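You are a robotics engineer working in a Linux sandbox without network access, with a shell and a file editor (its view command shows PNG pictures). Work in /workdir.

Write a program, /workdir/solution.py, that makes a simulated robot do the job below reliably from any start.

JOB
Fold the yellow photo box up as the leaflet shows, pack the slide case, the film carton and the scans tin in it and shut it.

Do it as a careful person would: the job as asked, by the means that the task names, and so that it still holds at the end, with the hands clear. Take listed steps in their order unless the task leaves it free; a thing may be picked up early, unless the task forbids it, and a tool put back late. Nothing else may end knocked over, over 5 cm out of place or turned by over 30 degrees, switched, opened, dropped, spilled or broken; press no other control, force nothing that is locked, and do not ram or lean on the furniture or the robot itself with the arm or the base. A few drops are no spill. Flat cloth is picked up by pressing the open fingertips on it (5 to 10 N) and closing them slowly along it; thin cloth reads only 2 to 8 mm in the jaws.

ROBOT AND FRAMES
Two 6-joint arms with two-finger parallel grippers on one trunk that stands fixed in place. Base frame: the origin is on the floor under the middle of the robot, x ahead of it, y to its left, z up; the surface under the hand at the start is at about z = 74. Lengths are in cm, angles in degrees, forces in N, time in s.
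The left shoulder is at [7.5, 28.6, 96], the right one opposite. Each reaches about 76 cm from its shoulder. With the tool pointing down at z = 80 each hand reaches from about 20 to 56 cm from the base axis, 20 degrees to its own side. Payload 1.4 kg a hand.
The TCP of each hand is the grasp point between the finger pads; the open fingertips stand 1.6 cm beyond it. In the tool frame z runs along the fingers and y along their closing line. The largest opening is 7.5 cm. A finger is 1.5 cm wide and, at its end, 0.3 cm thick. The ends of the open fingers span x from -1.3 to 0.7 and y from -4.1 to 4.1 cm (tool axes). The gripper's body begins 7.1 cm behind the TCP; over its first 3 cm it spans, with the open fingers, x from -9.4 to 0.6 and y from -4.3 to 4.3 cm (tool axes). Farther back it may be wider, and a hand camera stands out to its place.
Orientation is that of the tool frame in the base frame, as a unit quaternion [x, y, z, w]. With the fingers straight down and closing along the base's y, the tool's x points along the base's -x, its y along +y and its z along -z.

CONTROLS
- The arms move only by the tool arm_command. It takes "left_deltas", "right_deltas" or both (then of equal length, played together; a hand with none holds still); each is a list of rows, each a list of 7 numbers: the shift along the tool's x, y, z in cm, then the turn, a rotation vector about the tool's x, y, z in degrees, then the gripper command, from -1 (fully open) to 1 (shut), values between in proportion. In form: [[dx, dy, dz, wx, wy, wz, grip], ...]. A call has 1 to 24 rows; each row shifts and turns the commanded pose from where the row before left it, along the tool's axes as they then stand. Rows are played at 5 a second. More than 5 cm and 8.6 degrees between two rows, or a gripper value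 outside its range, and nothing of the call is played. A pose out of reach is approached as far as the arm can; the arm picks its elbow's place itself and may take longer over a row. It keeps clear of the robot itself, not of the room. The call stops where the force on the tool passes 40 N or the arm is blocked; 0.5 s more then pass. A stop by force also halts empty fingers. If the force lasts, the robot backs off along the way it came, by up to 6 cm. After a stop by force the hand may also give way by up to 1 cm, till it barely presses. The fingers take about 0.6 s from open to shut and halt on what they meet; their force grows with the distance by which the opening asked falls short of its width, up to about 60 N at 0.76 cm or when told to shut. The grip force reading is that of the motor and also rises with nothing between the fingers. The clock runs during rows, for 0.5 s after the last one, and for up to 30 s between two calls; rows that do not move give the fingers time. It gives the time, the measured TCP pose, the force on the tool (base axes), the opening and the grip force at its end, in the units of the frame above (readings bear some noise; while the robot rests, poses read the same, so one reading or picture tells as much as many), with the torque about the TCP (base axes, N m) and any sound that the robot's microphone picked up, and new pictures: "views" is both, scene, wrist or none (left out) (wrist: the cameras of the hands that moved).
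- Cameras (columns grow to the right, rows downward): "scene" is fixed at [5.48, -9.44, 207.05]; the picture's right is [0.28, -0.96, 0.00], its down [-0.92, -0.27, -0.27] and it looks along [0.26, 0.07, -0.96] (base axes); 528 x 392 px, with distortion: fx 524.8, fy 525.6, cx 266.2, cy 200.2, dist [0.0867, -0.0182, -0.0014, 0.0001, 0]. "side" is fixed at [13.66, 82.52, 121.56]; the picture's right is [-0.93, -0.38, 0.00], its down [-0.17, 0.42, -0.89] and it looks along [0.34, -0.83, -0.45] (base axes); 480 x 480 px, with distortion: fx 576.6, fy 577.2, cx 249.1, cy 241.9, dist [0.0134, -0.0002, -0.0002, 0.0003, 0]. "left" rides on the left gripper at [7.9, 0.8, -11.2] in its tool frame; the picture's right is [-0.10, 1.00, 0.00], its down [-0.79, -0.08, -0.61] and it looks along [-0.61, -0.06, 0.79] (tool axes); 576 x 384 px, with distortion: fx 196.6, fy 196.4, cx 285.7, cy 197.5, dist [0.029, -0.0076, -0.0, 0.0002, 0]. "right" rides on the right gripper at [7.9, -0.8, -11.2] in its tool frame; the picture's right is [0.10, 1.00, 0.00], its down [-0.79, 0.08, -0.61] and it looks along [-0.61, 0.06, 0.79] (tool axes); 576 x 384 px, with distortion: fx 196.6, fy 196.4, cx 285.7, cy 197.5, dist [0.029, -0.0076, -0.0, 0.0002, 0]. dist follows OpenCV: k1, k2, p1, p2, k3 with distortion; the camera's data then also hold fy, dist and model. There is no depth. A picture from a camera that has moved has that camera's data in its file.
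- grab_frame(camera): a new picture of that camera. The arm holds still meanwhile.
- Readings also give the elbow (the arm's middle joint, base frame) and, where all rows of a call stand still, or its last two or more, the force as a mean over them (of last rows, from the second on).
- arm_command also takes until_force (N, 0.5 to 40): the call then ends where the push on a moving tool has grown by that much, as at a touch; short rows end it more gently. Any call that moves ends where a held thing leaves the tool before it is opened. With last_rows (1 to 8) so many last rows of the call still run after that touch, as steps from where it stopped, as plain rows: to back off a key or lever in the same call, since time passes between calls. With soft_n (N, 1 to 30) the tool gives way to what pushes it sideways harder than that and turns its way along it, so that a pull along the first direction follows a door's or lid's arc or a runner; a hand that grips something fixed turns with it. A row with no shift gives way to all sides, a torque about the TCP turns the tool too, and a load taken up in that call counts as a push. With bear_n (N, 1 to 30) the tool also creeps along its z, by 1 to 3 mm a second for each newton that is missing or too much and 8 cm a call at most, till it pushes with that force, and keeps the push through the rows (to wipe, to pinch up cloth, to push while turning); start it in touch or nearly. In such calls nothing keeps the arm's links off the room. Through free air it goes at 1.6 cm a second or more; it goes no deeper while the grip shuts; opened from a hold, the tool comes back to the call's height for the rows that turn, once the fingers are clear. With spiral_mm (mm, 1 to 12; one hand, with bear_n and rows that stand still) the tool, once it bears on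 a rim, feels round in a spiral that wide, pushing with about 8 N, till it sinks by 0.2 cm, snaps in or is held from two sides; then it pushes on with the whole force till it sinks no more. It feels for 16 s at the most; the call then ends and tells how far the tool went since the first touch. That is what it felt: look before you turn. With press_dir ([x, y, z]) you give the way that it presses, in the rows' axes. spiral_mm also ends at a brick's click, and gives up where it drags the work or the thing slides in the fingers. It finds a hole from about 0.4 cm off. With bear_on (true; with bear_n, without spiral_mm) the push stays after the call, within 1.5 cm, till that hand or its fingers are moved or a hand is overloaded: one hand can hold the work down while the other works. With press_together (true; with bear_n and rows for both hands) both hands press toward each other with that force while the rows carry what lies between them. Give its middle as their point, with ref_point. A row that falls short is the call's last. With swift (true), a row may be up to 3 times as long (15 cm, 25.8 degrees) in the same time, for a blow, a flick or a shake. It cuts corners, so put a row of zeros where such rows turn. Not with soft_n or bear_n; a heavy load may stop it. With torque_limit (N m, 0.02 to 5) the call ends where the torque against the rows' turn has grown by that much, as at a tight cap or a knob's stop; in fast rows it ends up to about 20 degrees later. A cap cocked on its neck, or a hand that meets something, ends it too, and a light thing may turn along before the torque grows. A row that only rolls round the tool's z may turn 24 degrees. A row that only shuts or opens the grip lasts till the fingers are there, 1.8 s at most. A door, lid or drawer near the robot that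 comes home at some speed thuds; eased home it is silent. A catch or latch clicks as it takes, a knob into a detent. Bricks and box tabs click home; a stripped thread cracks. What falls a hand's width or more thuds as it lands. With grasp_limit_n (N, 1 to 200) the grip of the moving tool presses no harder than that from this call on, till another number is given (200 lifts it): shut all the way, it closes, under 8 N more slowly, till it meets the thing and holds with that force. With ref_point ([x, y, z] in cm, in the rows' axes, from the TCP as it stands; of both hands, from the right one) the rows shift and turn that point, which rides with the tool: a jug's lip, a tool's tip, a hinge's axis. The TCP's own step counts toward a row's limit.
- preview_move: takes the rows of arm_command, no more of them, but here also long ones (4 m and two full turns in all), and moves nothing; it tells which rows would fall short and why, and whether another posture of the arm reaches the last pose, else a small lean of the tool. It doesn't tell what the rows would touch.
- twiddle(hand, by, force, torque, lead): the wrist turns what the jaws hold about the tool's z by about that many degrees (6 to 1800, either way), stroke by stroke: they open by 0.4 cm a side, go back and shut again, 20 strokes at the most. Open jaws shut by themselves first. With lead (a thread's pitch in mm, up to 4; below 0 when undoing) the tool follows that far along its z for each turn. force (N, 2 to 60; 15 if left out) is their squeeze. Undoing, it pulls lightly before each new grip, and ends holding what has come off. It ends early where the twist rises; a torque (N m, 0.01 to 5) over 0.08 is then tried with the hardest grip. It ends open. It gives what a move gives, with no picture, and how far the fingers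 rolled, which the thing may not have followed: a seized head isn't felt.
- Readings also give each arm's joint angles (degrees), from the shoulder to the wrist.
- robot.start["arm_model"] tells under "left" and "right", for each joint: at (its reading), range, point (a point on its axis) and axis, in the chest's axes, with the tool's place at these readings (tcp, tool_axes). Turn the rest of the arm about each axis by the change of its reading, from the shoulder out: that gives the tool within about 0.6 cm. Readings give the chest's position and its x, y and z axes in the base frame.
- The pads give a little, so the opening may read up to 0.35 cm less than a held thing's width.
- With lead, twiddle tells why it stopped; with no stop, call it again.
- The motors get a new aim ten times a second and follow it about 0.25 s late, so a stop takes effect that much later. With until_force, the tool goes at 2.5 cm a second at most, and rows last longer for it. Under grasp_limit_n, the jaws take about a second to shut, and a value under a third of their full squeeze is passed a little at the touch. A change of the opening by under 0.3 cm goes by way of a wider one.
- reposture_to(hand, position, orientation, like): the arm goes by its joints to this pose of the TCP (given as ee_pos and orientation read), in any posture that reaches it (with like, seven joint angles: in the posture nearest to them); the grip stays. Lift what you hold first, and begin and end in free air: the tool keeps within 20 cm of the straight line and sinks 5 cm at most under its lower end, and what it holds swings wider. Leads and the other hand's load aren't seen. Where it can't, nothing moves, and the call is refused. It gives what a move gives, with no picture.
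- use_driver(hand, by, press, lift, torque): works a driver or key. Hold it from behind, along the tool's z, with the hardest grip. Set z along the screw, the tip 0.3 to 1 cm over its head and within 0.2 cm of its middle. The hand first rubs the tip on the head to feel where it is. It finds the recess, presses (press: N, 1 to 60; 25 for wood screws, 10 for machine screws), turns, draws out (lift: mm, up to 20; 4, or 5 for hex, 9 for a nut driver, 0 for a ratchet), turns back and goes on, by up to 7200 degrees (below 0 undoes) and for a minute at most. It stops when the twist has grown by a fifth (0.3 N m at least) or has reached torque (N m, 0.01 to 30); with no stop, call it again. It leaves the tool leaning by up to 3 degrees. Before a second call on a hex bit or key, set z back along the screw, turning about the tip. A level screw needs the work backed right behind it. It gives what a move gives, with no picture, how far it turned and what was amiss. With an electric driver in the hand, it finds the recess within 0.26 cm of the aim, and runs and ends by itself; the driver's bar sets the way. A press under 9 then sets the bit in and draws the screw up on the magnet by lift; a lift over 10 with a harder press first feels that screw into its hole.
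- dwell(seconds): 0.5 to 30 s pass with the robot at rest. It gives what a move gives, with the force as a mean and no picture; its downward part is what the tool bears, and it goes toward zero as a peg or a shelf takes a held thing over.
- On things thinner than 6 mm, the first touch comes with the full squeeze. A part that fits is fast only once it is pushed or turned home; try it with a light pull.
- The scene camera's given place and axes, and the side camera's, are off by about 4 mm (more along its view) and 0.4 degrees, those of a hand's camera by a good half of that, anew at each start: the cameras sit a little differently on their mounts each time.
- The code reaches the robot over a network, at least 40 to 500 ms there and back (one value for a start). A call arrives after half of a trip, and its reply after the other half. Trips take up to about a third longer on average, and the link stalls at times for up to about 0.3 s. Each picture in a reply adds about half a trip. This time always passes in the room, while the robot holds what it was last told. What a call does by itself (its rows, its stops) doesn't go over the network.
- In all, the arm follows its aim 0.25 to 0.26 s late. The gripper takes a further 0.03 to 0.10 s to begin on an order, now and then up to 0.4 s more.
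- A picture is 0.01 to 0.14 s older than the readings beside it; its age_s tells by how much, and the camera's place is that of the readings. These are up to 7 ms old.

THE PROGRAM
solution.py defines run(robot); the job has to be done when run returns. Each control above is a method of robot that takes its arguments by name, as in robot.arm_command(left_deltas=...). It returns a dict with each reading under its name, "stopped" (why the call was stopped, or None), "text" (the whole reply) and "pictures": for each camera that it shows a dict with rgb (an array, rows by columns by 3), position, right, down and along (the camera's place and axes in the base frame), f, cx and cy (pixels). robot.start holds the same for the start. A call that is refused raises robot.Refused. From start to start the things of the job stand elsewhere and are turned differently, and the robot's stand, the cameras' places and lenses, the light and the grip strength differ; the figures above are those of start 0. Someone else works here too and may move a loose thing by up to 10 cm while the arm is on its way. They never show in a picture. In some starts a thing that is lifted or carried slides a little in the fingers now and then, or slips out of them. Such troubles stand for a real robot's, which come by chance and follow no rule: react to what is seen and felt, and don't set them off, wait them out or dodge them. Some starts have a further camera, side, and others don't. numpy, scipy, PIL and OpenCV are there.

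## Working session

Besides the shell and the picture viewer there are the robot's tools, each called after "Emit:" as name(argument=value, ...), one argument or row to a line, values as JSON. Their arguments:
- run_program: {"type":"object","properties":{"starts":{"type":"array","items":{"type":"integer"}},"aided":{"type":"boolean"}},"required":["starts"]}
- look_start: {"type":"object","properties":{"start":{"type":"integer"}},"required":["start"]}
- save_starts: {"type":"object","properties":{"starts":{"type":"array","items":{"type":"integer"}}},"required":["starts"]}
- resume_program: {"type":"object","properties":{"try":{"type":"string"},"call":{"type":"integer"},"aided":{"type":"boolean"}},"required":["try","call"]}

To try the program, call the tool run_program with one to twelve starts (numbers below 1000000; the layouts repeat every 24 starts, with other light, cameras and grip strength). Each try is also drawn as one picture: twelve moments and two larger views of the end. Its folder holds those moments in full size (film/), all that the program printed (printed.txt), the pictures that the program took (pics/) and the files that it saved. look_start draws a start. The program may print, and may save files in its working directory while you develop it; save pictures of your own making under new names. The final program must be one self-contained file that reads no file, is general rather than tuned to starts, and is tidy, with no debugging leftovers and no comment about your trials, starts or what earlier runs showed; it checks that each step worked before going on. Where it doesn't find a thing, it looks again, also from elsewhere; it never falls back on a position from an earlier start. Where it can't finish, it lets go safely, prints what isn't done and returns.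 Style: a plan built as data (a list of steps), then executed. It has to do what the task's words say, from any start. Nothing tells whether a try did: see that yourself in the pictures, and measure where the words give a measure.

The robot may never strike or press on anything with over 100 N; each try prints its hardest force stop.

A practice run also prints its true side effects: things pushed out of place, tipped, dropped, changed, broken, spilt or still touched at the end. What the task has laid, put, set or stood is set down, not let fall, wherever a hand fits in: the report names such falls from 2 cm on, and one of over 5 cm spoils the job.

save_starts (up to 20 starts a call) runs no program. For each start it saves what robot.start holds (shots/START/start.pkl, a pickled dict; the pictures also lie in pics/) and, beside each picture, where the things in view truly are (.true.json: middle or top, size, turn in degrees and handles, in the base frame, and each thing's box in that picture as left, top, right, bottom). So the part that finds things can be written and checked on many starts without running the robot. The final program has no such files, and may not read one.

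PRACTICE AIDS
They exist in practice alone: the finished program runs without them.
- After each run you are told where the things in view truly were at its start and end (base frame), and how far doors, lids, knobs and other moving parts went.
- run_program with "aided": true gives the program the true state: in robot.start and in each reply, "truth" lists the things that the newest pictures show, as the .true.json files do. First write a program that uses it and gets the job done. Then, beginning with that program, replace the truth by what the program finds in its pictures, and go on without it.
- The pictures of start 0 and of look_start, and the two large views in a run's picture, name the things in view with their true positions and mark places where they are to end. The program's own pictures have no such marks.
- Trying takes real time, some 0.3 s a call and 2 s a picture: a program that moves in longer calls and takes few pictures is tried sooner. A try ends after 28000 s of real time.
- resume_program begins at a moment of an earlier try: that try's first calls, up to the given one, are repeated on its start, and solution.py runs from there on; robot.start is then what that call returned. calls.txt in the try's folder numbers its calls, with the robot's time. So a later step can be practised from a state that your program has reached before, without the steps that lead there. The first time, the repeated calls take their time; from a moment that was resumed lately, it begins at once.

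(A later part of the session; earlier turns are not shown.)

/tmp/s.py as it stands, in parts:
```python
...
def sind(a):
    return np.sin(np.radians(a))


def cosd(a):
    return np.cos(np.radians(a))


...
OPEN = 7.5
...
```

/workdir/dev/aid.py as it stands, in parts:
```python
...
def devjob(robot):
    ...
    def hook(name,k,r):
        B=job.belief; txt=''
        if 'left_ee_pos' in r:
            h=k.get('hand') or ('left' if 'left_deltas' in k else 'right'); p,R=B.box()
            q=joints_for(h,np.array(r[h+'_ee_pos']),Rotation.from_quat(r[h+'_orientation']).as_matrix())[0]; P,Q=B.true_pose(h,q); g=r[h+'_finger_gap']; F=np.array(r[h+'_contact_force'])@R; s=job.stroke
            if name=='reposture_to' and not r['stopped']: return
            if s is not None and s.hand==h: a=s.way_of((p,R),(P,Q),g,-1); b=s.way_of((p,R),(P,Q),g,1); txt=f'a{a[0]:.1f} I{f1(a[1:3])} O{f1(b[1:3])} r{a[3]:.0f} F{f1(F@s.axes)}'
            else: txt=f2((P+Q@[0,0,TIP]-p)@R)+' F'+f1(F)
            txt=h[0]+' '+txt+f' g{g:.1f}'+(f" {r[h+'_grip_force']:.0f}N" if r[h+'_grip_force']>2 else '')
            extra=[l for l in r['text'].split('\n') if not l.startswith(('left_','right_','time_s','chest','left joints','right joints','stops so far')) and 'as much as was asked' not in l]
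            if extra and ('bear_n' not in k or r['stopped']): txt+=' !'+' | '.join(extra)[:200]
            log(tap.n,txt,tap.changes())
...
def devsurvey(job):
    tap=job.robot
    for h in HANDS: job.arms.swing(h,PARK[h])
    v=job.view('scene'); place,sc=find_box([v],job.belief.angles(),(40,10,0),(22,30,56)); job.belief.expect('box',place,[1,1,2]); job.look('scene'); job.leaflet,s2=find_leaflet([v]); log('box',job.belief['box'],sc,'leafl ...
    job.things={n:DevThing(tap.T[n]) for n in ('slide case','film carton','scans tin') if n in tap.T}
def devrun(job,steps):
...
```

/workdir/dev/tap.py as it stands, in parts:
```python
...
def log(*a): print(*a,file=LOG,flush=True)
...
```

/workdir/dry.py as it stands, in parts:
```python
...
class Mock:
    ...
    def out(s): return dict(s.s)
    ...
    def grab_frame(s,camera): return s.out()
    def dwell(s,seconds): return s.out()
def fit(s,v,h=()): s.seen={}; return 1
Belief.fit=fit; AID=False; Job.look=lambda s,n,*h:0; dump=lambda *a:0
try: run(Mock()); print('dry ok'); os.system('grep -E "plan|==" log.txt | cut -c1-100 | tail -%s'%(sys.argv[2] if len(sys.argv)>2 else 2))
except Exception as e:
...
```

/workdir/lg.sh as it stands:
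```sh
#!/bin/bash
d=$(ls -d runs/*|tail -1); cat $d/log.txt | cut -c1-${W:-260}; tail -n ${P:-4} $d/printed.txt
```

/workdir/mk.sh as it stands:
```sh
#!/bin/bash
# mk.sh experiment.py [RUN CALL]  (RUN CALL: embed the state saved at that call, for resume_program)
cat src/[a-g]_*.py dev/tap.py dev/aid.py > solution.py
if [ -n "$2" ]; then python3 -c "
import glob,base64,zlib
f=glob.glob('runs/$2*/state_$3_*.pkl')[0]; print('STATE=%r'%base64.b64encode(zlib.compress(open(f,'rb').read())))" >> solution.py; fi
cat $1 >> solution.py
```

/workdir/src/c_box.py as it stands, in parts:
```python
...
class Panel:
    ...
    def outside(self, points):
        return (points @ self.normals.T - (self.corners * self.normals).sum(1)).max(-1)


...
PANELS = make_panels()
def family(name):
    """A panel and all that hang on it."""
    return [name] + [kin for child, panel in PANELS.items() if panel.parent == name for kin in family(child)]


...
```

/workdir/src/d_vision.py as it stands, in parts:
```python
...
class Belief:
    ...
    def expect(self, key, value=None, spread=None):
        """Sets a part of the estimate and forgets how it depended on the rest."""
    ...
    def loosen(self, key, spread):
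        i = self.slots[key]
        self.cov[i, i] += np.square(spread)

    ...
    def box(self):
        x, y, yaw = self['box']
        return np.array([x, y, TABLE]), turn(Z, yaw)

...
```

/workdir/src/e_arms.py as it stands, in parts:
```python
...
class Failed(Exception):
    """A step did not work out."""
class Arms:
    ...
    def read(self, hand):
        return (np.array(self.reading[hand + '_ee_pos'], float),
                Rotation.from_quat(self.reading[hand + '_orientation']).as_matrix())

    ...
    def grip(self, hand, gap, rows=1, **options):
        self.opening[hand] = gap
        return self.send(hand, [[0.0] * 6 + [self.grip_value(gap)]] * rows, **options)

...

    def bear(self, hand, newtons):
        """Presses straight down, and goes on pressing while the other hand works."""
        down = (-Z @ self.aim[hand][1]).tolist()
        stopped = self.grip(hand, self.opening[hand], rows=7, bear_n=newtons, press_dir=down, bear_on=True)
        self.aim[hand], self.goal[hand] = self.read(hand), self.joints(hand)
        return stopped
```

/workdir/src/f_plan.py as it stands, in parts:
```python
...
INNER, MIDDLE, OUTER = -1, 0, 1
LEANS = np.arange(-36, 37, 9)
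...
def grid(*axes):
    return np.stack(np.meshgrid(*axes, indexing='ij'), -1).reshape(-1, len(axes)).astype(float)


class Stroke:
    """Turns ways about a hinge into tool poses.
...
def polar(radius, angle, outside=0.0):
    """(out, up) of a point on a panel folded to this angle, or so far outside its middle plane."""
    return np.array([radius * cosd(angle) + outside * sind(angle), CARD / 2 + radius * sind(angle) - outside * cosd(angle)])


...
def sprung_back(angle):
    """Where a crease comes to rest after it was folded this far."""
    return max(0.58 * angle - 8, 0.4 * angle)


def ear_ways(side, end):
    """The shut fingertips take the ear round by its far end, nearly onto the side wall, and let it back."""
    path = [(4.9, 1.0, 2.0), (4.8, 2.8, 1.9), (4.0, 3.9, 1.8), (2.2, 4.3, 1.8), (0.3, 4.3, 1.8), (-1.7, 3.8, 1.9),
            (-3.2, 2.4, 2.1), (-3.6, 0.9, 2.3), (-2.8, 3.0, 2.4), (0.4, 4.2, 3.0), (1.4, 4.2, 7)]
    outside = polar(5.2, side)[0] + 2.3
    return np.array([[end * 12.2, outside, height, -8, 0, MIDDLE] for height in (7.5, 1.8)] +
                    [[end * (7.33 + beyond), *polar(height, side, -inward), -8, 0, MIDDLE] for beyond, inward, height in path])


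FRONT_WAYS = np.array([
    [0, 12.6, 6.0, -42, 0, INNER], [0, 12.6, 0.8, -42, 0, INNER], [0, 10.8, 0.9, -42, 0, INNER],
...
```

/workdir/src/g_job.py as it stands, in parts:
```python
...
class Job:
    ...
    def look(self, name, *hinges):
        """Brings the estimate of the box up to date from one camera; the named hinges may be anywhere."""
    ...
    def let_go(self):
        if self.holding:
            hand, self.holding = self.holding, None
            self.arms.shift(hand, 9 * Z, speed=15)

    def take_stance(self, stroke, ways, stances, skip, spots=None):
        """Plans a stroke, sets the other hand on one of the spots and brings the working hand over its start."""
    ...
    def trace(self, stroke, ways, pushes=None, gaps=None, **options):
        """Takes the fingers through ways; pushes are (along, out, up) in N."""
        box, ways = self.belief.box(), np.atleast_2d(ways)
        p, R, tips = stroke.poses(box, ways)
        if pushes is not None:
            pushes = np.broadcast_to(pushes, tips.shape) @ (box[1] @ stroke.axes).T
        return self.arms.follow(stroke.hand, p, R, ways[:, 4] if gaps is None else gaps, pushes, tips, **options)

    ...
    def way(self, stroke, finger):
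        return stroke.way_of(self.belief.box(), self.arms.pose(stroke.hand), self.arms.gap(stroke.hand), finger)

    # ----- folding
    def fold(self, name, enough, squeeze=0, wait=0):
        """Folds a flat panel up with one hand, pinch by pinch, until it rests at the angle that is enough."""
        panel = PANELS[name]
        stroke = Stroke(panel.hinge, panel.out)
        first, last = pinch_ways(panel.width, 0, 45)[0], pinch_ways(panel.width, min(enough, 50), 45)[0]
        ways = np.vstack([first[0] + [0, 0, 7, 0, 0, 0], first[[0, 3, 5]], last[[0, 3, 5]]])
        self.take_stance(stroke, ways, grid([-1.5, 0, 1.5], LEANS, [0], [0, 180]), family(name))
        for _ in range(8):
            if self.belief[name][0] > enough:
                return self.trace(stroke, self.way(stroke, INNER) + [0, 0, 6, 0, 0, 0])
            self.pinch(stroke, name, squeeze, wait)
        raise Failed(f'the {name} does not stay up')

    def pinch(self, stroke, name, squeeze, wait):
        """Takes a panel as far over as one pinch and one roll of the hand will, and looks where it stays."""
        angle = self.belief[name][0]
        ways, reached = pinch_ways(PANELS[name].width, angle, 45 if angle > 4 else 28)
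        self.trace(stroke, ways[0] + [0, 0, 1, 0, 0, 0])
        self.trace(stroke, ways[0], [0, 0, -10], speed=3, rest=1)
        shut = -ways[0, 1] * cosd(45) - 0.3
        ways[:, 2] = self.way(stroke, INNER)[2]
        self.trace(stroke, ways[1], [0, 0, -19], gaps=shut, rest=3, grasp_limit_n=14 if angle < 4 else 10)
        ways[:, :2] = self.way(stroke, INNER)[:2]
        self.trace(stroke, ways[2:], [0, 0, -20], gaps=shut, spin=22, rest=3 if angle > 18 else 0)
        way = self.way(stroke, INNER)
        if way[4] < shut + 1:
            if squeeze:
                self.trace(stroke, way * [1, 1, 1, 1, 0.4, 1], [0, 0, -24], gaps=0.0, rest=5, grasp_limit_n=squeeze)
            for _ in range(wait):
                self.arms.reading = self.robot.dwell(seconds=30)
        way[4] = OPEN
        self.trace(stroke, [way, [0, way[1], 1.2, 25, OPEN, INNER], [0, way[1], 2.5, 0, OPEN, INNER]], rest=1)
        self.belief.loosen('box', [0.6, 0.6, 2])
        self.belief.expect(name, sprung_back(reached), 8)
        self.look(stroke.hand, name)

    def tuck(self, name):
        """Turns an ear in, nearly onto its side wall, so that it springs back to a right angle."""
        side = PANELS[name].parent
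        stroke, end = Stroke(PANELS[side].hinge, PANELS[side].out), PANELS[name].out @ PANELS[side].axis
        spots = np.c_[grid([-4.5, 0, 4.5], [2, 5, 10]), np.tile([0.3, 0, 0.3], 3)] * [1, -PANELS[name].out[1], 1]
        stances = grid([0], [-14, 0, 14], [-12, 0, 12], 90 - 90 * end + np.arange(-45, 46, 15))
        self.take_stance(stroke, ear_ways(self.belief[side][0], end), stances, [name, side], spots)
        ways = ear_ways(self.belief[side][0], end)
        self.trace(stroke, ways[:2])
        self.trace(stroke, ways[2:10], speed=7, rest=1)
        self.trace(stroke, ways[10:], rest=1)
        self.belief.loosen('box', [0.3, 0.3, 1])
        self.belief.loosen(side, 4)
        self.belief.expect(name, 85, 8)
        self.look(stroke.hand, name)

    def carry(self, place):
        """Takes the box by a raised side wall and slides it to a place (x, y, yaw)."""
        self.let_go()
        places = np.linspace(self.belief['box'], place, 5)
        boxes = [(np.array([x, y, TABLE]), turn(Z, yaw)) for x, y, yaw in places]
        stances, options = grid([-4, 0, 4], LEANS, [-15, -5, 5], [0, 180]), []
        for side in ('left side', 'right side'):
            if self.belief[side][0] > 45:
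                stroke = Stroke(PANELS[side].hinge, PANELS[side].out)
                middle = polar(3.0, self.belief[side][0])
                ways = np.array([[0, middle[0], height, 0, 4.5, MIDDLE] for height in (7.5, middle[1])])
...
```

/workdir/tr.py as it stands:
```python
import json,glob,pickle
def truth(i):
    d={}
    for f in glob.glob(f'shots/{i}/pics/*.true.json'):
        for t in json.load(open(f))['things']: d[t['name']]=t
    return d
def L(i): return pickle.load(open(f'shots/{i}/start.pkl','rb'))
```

```bash
cd /workdir
python3 - <<'E'
s=open('src/g_job.py').read()
s=s.replace("def fold(self, name, enough, squeeze=0, wait=0):","def fold(self, name, enough, beyond=0.8):").replace("self.pinch(stroke, name, squeeze, wait)","self.pinch(stroke, name, beyond)").replace("def pinch(self, stroke, name, squeeze, wait):","def pinch(self, stroke, name, beyond):")
s=s.replace("shut = -ways[0, 1] * cosd(45) - 0.3","shut = max(-ways[0, 1] * cosd(45) - beyond, 0.5)")
a=s.index("        if way[4] < shut + 1:"); b=s.index("        way[4] = OPEN")
s=s[:a]+"""        if way[4] < -way[1] * cosd(45) - 0.15:
            self.arms.wait(12)
"""+s[b:]
s=s.replace("self.belief.expect(name, sprung_back(reached), 8)","self.belief.expect(name, max(sprung_back(reached), angle), 8)")
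s=s.replace('''        self.trace(stroke, ways[10:], rest=1)
''','''        self.trace(stroke, ways[10:], rest=1)
        if 'front' in name:
            self.trace(stroke, upright_ways(end, stroke.stance[3]))
            self.belief.expect(side, 84)
''')
open('src/g_job.py','w').write(s)
s=open('src/f_plan.py').read()
s=s.replace('''FRONT_WAYS =''','''def upright_ways(end, twist):
    """The shut fingertips nudge a side wall upright from outside."""
    touch = 0.6 * abs(cosd(twist)) + max(2.6 * sind(twist) * end * np.sign(cosd(twist)) * end, 0.6 * abs(sind(twist))) - 0.6
    return np.array([[end * 3.5, touch + out, up, -8, 0, MIDDLE] for out, up in ((3, 8), (3, 3.9), (0, 3.9), (2, 4.2), (2, 8))])


FRONT_WAYS =''').replace("max(2.6 * sind(twist) * end * np.sign(cosd(twist)) * end, 0.6","max(2.6 * sind(twist), 0.6")
open('src/f_plan.py','w').write(s)
s=open('src/e_arms.py').read()
s=s.replace('''    def bear(''','''    def wait(self, seconds):
        self.reading = self.robot.dwell(seconds=seconds)

    def bear(''')
open('src/e_arms.py','w').write(s)
s=open('dev/aid.py').read()
s=s.replace("h=k.get('hand') or ('left' if 'left_deltas' in k else 'right');","h=k.get('hand') or ('left' if 'left_deltas' in k else 'right' if 'right_deltas' in k else job.stroke.hand if job.stroke else 'left');")
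open('dev/aid.py','w').write(s)
E
cat > dev/x2.py <<'E'
def run(robot):
    tap,job=devjob(robot)
    devrun(job,[('fold','left side',81),('fold','inner wall',5),('carry',(38,8,0)),('tuck','left back ear'),('tuck','right back ear'),('tuck','left front ear'),('tuck','right front ear'),('roll_front',)]); tap.grab_frame(camera='right')
E
./mk.sh dev/x2.py 032 117;  python3 dry.py 21 20
```

```text
== fold left side 81 t= 0.0
  plan 3.4/0.0s left [ -1.5   0.    0.  180. ] None
dry ok
```

Emit:
resume_program(
  try="032_start21",
  call=117,
  aided=true,
)

```text
start 21: the program ran to its end; ended at 489 s after 101 calls; force stops 0; side effects: none; picture: runs/033_start21/film.png
truly, at the start (base frame, cm): yellow photo box middle [35.6, 9.2, 74.1], turned 19.0 degrees; slide case middle [28.1, -32.3, 75.1], turned -27.0 degrees; yellow photo box inside top [35.5, 9.4, 74.3], turned 19.0 degrees; film carton middle [49.0, -25.3, 75.9], turned -38.0 degrees; scans tin middle [33.6, -20.2, 74.9], turned 90.0 degrees; yellow photo box left side middle [24.9, 5.6, 74.1], turned to -0.0 degrees (shut 90.0, open 0.0); yellow photo box left front ear middle [28.2, -4.1, 74.1], turned to -0.0 degrees (shut 90.0, open 0.0); yellow photo box front wall middle [38.9, -0.5, 74.1], turned to -0.0 degrees (shut 90.0, open 0.0); yellow photo box left back ear middle [21.6, 15.3, 74.1], turned to 0.0 degrees (shut 90.0, open 0.0); yellow photo box wall top middle [39.9, -3.3, 74.1], turned to -0.0 degrees (shut 90.0, open 0.0); yellow photo box inner wall middle [40.9, -6.1, 74.1], turned to -0.0 degrees (shut 90.0, open 0.0); yellow photo box back wall middle [32.2, 19.0, 74.1], turned to -0.0 degrees (shut 90.0, open 0.0); yellow photo box right side middle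 [46.3, 12.9, 74.1], turned to -0.0 degrees (shut 90.0, open 0.0); yellow photo box right front ear middle [49.6, 3.2, 74.1], turned to -0.0 degrees (shut 90.0, open 0.0); yellow photo box left lid wing middle [19.3, 25.3, 74.1], turned to 0.0 degrees (shut 90.0, open 0.0); yellow photo box lid middle [29.1, 28.3, 74.1], turned to 0.0 degrees (shut 90.0, open 0.0)
truly, at the end (base frame, cm): yellow photo box middle [38.9, 8.3, 74.2], turned -3.0 degrees; slide case middle [28.1, -32.3, 75.1], turned -27.0 degrees; yellow photo box inside top [38.9, 8.5, 74.3], turned -3.0 degrees; film carton middle [49.0, -25.3, 75.9], turned -38.0 degrees; scans tin middle [33.6, -20.2, 74.9], turned 90.0 degrees; yellow photo box left front ear middle [32.3, 1.0, 77.2], turned to 82.0 degrees (shut 90.0, open 0.0); yellow photo box left back ear middle [31.2, 19.0, 76.9], turned to 14.5 degrees (shut 90.0, open 0.0); yellow photo box left side middle [29.8, 8.9, 76.8], turned to 81.9 degrees (shut 90.0, open 0.0); yellow photo box right front ear middle [44.3, 0.6, 77.0], turned to 89.0 degrees (shut 90.0, open 0.0); yellow photo box front wall middle [38.2, -2.0, 74.2], turned to 0.1 degrees (shut 90.0, open 0.0); yellow photo box wall top middle [38.1, -4.9, 74.2], turned to -0.6 degrees (shut 90.0, open 0.0); yellow photo box inner wall middle [37.9, -7.9, 74.4], turned to 5.5 degrees (shut 90.0, open 0.0); yellow photo box back wall middle [39.5, 18.7, 74.2], turned to 0.1 degrees (shut 90.0, open 0.0); yellow photo box right back ear middle [45.2, 15.8, 77.0], turned to 79.7 degrees (shut 90.0, open 0.0); yellow photo box right side middle [47.6, 7.8, 76.8], turned to 86.8 degrees (shut 90.0, open 0.0); yellow photo box lid middle [40.0, 28.4, 74.2], turned to -0.2 degrees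 (shut 90.0, open 0.0)
truly, parts that move: yellow photo box left side turns from 90 (shut) to 0 (open) degrees: -0 at the start, -0 to 137.8 on the way, 81.9 at the end; yellow photo box left front ear turns from 90 (shut) to 0 (open) degrees: -0 at the start, -6.4 to 159.6 on the way, 82 at the end; yellow photo box front wall turns from 90 (shut) to 0 (open) degrees: -0 at the start, -0.3 to 1.5 on the way, 0.1 at the end; yellow photo box left back ear turns from 90 (shut) to 0 (open) degrees: 0 at the start, -6.4 to 31.8 on the way, 14.5 at the end; yellow photo box wall top turns from 90 (shut) to 0 (open) degrees: -0 at the start, -0.6 to 7.8 on the way, -0.6 at the end; yellow photo box inner wall turns from 90 (shut) to 0 (open) degrees: -0 at the start, -0.1 to 23.2 on the way, 5.5 at the end; yellow photo box back wall turns from 90 (shut) to 0 (open) degrees: -0 at the start, -5.8 to 0.2 on the way, 0.1 at the end; yellow photo box right side turns from 90 (shut) to 0 (open) degrees: -0 at the start, -0 to 143.1 on the way, 86.8 at the end
```

```bash
cd /workdir; W=200 ./lg.sh | grep -v -E "^[0-9]+ [lr] .*(g[0-9.]+|N) $"
```

```text
== fold left side 81 t= 308.6
120 l a0.1 I[-0.7 7.1] O[6.8 6.7] r-3 F[-2.7 -0.5 0.0] g7.5 LS=72 RS=86 RFE=-7 RBE=-7 B=35.0,8.8,18
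121 look left moved [0.4 -0.2 0.3] play [-0.2 -0.1 0.0 -0.1 -0.0 -0.1] 145 LS:72>75(72) 
  plan 3.4/0.0s left [ -1.5   0.    0.  180. ] None
124 l a-0.3 I[-2.9 0.3] O[0.3 0.4] r1 F[-3.6 1.3 24.0] g3.2 LS=88
125 l a-0.3 I[-2.6 0.5] O[-1.6 1.5] r45 F[1.5 2.7 20.3] g1.5 5N LS=138 LFE=-6 LBE=-6
127 l a-0.1 I[-2.5 2.5] O[4.9 2.5] r-0 F[-3.2 0.0 -1.1] g7.5 LS=82 LFE=0 LBE=0 B=34.8,8.8,18
128 look left moved [0.0 0.2 -0.4] play [-0.0 -0.0 0.0 -0.0 0.0 0.0] 103 LS:72>85(82) 
== fold inner wall 5 t= 339.4
133 look right moved [0.1 0.3 0.3] play [-0.0 -0.0 0.0 0.0 -0.0 -0.0] 262 RS:86>90(86) RBE:-7>-4(-7) 
  plan 0.3/0.0s right [  1.5   9.    0.  180. ] None
136 r a0.7 I[0.5 0.7] O[5.7 0.6] r-1 F[-0.0 1.4 25.7] g5.2 11N B=35.0,8.1,18
137 r a0.8 I[0.6 1.0] O[5.1 3.4] r28 F[-0.4 -0.4 28.5] g5.1 13N WT=8 IW=23
138 r a0.0 I[0.6 2.4] O[8.1 2.4] r0 F[-2.2 -0.6 -1.5] g7.5 WT=0 IW=6 B=35.1,8.0,18
139 look right moved [0.2 -0.4 0.7] play [-0.0 0.0 -0.1 -0.1 0.0 -0.0] 174 IW:15>4(6) 
== carry (38, 8, 0) t= 357.2
144 look left moved [0.2 -0.1 -0.4] play [-0.0 0.0 0.0 0.0 -0.1 0.1] 167 LS:82>84(82) 
146 l [-9.14 -0.18 2.92] F[-0.2 1.0 0.2] g0.3 19N LS=85
147 l [-6.19 2.62 3.03] F[-0.3 -2.6 -0.6] g0.3 19N LS=84 B=37.3,8.6,-1
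148 l [-9.04 0.25 7.59] F[-0.4 0.0 -1.2] g4.5 LS=82
149 look left moved [0.1 -0.0 -0.4] play [-0.0 0.0 0.1 -0.0 -0.2 0.0] 169 
== tuck left back ear t= 372.8
157 look left moved [0.1 0.2 -0.1] play [-0.0 -0.1 -0.0 -0.1 -0.0 -0.1] 248 
  plan 0.0/0.1s 0.0/0.0s 0.5/0.2s left [ 0.  0.  0. 30.] [4.2 -10.3 0.8]
159 l a5.5 I[0.8 2.1] O[0.8 2.1] r-5 F[3.1 1.6 0.1] g0.0 26N LS=102 LFE=-1 LBE=32 FW=2 BW=-6 LID=4 B=36.9,7.3,5,z74.4,t2
160 l a8.9 I[-3.1 7.6] O[-3.1 7.6] r-8 F[-0.6 -0.5 -2.4] g0.0 26N LS=82 LFE=0 LBE=14 FW=0 WT=1 BW=0 LID=0 B=38.8,8.4,-3
161 look left moved [1.0 -0.2 -2.1] play [-0.2 0.0 0.0 -0.0 0.1 0.1] 265 LS:82>78(82) LBE:85>17(14) 
== tuck right back ear t= 398.5
164 look left moved [0.1 -0.1 -0.2] play [-0.0 0.1 0.0 0.0 0.1 0.0] 151 RS:86>89(86) 
  plan 1.2/0.0s left [  0. -14.  12. 225.] [4.5 -10.0 0.8]
166 l a-3.9 I[-1.3 2.5] O[-1.3 2.5] r-9 F[-1.4 -4.4 1.7] g0.0 25N RS=69 RBE=155
167 l a-8.9 I[-3.9 7.3] O[-3.9 7.3] r-8 F[0.1 -0.1 -1.5] g0.0 25N RS=70 RBE=80
168 look left moved [0.3 0.1 0.6] play [-0.1 -0.0 -0.1 0.1 -0.1 -0.1] 155 RS:86>77(70) RBE:85>88(80) 
== tuck left front ear t= 410.6
169 r [3.88 -9.75 8.29] F[0.7 0.4 -0.7] g0.0 RS=71
178 look right moved [-0.1 -0.0 -0.0] play [0.0 0.0 0.0 0.1 -0.0 0.0] 196 
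  plan 0.7/1.8s right [  0. -14.   0. 135.] [-0.6 5.0 0.5]
180 r a-3.8 I[-0.9 2.5] O[-0.9 2.5] r-8 F[1.9 -2.9 -1.3] g0.0 LS=71 LFE=160
181 r a-9.2 I[-3.0 7.7] O[-3.0 7.7] r-8 F[1.3 -1.0 -1.0] g0.0 LFE=82
182 r a-3.3 I[3.6 7.9] O[3.6 7.9] r-8 F[0.2 -0.2 -1.8] g0.0 LS=82
183 look right moved [0.0 0.1 0.1] play [-0.0 -0.0 -0.1 -0.0 0.1 -0.0] 168 LS:84>81(82) 
== tuck right front ear t= 437.5
187 look right moved [-0.3 -0.1 -0.5] play [0.1 0.1 -0.0 0.1 -0.1 -0.0] 91 
  plan 3.0/0.0s right [  0.  14.  12. -45.] [-0.5 5.1 0.5]
189 r a4.0 I[-0.4 2.6] O[-0.4 2.6] r-8 F[3.1 -5.0 0.4] g0.0 RS=59 RFE=172
190 r a8.9 I[-1.6 8.1] O[-1.6 8.1] r-8 F[-0.1 -1.4 -1.0] g0.0 RS=70 RFE=89
191 r a3.5 I[2.4 7.7] O[2.4 7.7] r-8 F[-0.1 1.1 -1.7] g0.0 RS=87
192 look right moved [0.1 -0.1 0.2] play [-0.0 0.0 -0.1 0.2 -0.0 -0.1] 113 RS:84>88(87) RFE:85>93(89) 
== roll_front t= 453.8
201 look right moved [-0.1 0.3 -0.6] play [0.1 -0.1 -0.0 0.0 -0.1 0.0] 318 
  plan inf/0.1s 1.4/1.0s right [  1.5   0.    0.  180. ] [-5.0 4.8 0.5]
204 r a0.2 I[8.9 1.7] O[8.9 1.7] r-42 F[-0.2 0.7 -2.4] g0.0 WT=-1
215 r a-0.1 I[-2.7 1.6] O[1.3 1.6] r-0 F[-0.1 0.1 0.7] g4.0 B=38.8,8.3,-3
216 r a0.1 I[-2.4 7.9] O[1.6 7.9] r0 F[0.4 -1.0 -1.3] g4.0 B=38.9,8.3,-3
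```

```bash
cd /workdir
python3 - <<'E'
s=open('src/f_plan.py').read()
a=s.index('    path = [(4.9'); b=s.index('def upright_ways')
s=s[:a]+'''    path = [(4.9, 1.0, 1.5, -24), (4.8, 2.8, 1.5, -24), (4.0, 3.9, 1.6, -20), (2.2, 4.3, 1.8, -14), (0.3, 4.3, 1.8, -8),
            (-1.7, 3.8, 1.9, -8), (-3.2, 2.4, 2.1, -8), (-3.6, 0.6, 2.3, -8), (-2.8, 3.0, 2.4, -8), (0.4, 4.2, 3.0, -8), (1.4, 4.2, 7, -8)]
    outside = polar(5.2, side)[0] + 2.0
    return np.array([[end * 12.2, outside, height, -24, 0, MIDDLE] for height in (7.5, 1.5)] +
                    [[end * (7.33 + beyond), *polar(height, side, -inward), roll, 0, MIDDLE] for beyond, inward, height, roll in path])


'''+s[b:]
s+='''
WALL, LID = PANELS['back wall'].width, PANELS['lid'].width


def flap_ways(flap):
    """The jaws take the upright flap and lift the lid and the back wall by it."""
    ways = []
    for angle, roll, height in ((0, 0, 7.5), (0, 0, 2.2), (12, 7, 2.2), (25, 16, 2.2), (38, 26, 2.2), (24, 12, 2.2), (20, 5, 7)):
        ways.append([0, *(polar(WALL + LID, angle) + polar(height, flap + roll) - polar(0, 0)), roll, 3.5, MIDDLE])
    return np.array(ways)


def back_ways(start):
    """The shut fingertips get behind the lid's far end and take it, with the back wall, upright."""
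    ways = []
    for angle in np.r_[start, np.linspace(start, 92, 6)]:
        roll = np.interp(angle, [45, 92], [-42, -14])
        lying = min(75 + roll + 30, 90)
        ways.append([0, *(polar(WALL + LID, angle, 0.3) - 2.2 * np.array([cosd(max(lying, angle)), sind(max(lying, angle))])), roll, 0, MIDDLE])
    ways = np.array(ways)
    ways[0, 1] += 2.5
    ways[2:, 1] -= 0.5
    return np.vstack([ways[0] + [0, 0, 5, 0, 0, 0], ways])


def lid_ways():
    """The shut fingertips take the lid from upright down onto the box."""
    return np.array([[0, *(polar(12, 90 + angle, 0.4) + [0, WALL]), np.interp(angle, [0, 60], [-14, 0]), 0, MIDDLE]
                     for angle in (15, 30, 45, 55, 65, 72, 78, 84, 90)])
'''
open('src/f_plan.py','w').write(s)
s=open('src/g_job.py').read()
a=s.index('    def tuck('); b=s.index('    def carry(')
s=s[:a]+'''    def tuck(self, name):
        """Turns an ear in, nearly onto its side wall, so that it springs back to a right angle."""
        side = PANELS[name].parent
        stroke, end = Stroke(PANELS[side].hinge, PANELS[side].out), PANELS[name].out @ PANELS[side].axis
        spots = np.c_[grid([-4.5, 0, 4.5], [2, 5, 10]), np.tile([0, 0, 0.8], 3)] * [1, -PANELS[name].out[1], 1]
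        stances = grid([0], [-14, 0, 14], [-4, 2, 12], 90 - 90 * end + np.arange(-45, 46, 15))
        stances = stances[(stances[:, 2] < 5) | (sind(stances[:, 3]) < 0)]
        for _ in range(3):
            self.take_stance(stroke, ear_ways(self.belief[side][0], end), stances, [name, side], spots)
            ways = ear_ways(self.belief[side][0], end)
            self.trace(stroke, ways[:2])
            self.trace(stroke, ways[2:10], speed=7, rest=1)
            self.trace(stroke, ways[10:], rest=1)
            self.belief.loosen('box', [0.5, 0.5, 2])
            self.belief.expect(side, 72, 6)
            self.belief.expect(name, 85, 8)
            self.look(stroke.hand, name)
            if self.belief[name][0] > 68:
                break
        else:
            raise Failed(f'the {name} does not stay in')
        if 'front' in name:
            self.trace(stroke, upright_ways(end, stroke.stance[3]))
            self.belief.expect(side, 84, 3)

'''+s[b:]
s+='''    def raise_back(self):
        """Lifts the lid by its flap, then pushes it and the back wall upright."""
        wall = PANELS['back wall']
        stroke, skip = Stroke(wall.hinge, wall.out), family('back wall')
        spots = np.c_[grid([-3, 0, 3], [-3, -1, 1]), np.tile([0, 0.1, 0.2], 3)]
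        self.take_stance(stroke, flap_ways(self.belief['flap'][0]), grid([-3, 0, 3], LEANS, [-8, 0], [0, 180]), skip, spots)
        ways = flap_ways(self.belief['flap'][0])
        self.trace(stroke, ways[1])
        self.arms.grip(stroke.hand, 0.0, rows=4, grasp_limit_n=10)
        self.trace(stroke, ways[2:5], gaps=0.0)
        self.trace(stroke, ways[5], gaps=0.0)
        self.trace(stroke, ways[5:], rest=1)
        self.belief.expect('back wall', 14, 6)
        self.look(stroke.hand, 'back wall')
        self.take_stance(stroke, back_ways(self.belief['back wall'][0]), grid([-3, 0, 3], LEANS, [-8, 0, 8], [0, 180]), skip, spots)
        ways = back_ways(self.belief['back wall'][0])
        for part in (ways[1:3], ways[3:5], ways[5:]):
            self.trace(stroke, part)
        self.arms.wait(8)
        self.trace(stroke, [ways[-2], ways[-3], ways[-3] + [0, 5, 1, 0, 0, 0]])
        self.belief.expect('back wall', 55, 6)
        self.look(stroke.hand, 'back wall')
        self.let_go()

    def shut(self):
        wall = PANELS['back wall']
        stroke, skip = Stroke(wall.hinge, wall.out), family('back wall')
        spots = np.array([[0, -8.6, 0]])
        ways = np.vstack([back_ways(self.belief['back wall'][0])[1:], lid_ways()])
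        self.take_stance(stroke, ways, grid([-1.5, 0, 1.5], LEANS, [-8, 0, 8], [0, 180]), skip, spots)
        self.trace(stroke, ways[:7])
        for way in ways[7:]:
            self.trace(stroke, way)
        self.arms.wait(12)
        self.trace(stroke, ways[-1] + [0, 0, 3, 0, 0, 0])
        self.trace(stroke, ways[-1] + [0, 0, 12, 0, 0, 0])
        self.let_go()

'''
s=s.replace("        self.take_stance(stroke, ways, grid([-1.5, 0, 1.5], LEANS, [0], [0, 180]), family(name))","        self.take_stance(stroke, ways, grid([-1.5, 0, 1.5], LEANS, [0], [0, 180]), family(name))")
s=s.replace("if way[4] < -way[1] * cosd(45) - 0.15:","if way[4] < -way[1] * cosd(45) - 0.15 and way[1] < -2.4:")
open('src/g_job.py','w').write(s)
E
cat > dev/x2.py <<'E'
def run(robot):
    tap,job=devjob(robot); devsurvey(job)
    devrun(job,[('fold','left side',80),('fold','right side',80),('carry',(38,8,0)),('fold','inner wall',14),('tuck','left back ear'),('tuck','right back ear'),('tuck','left front ear'),('tuck','right front ear'),('roll_front',),
      ('fold','left wing',86,1.5),('fold','right wing',86,1.5),('fold','flap',86,1.5),('raise_back',)])
E
python3 - <<'E'
s=open('/workdir/dry.py').read()
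s=s.replace("Job.look=lambda s,n,*h:0","Job.look=lambda s,n,*h:[s.belief.expect(k,s.belief[k][0]+(15 if s.belief[k][0]>60 and 'back w' not in k and 'ear' not in k else 0)) for k in h]")
s=s.replace('grep -E "plan|==" log.txt','grep -E "plan|==|Error|Failed" log.txt')
open('/workdir/dry.py','w').write(s)
E
sed -i "s/('raise_back',)\])/('raise_back',),('shut',)])/" dev/x2.py; ./mk.sh dev/x2.py;  python3 dry.py 21 40
```

```text
== fold left side 80 t= 0.0
  plan 0.2/0.0s left [  0.   9.   0. 180.] None
== fold right side 80 t= 31.500000000000004
  plan 0.0/0.0s left [0. 0. 0. 0.] None
== carry (38, 8, 0) t= 63.59999999999999
== fold inner wall 14 t= 71.29999999999998
  plan 0.0/0.1s 0.0/0.0s 0.3/0.0s left [  1.5   9.    0.  180. ] None
== tuck left back ear t= 83.19999999999997
  plan 4.4/0.9s left [ 0.  0.  2. 15.] [4.6 -4.9 0.1]
== tuck right back ear t= 96.09999999999997
  plan inf/0.0s 3.8/0.2s left [  0. -14.  12. 195.] [4.6 -9.9 0.1]
== tuck left front ear t= 110.29999999999995
  plan inf/0.2s None None None
Failed: out of reach
dry ok
```

```bash
cd /workdir && ls && wc -l src/*.py dev/*.py
```

```text
dev
dry.py
lg.sh
mk.sh
mo.sh
pics
runs
shots
solution.py
src
start0
tr.py
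v
    64 src/a_geom.py
   100 src/b_arm.py
    88 src/c_box.py
   293 src/d_vision.py
   116 src/e_arms.py
   192 src/f_plan.py
   281 src/g_job.py
    71 dev/aid.py
    41 dev/base0.py
    55 dev/base1.py
   107 dev/bot.py
    17 dev/cam.py
    18 dev/e1.py
    17 dev/e2.py
    26 dev/e3.py
    36 dev/e4.py
    10 dev/e5.py
    13 dev/e6.py
    17 dev/e7.py
    59 dev/fitcol.py
    13 dev/fitk.py
    19 dev/fitk2.py
    32 dev/fitkin.py
    10 dev/idn.py
    62 dev/kin.py
    17 dev/mont.py
     9 dev/orth.py
    29 dev/outl.py
    20 dev/reach1.py
    27 dev/reach2.py
     5 dev/rec.py
    34 dev/tap.py
    51 dev/v1.py
    27 dev/v2.py
    35 dev/v3.py
    28 dev/v4.py
    18 dev/v5.py
    14 dev/v6.py
    16 dev/v7.py
    21 dev/x1.py
     4 dev/x2.py
     7 dev/x3.py
  2119 total
```

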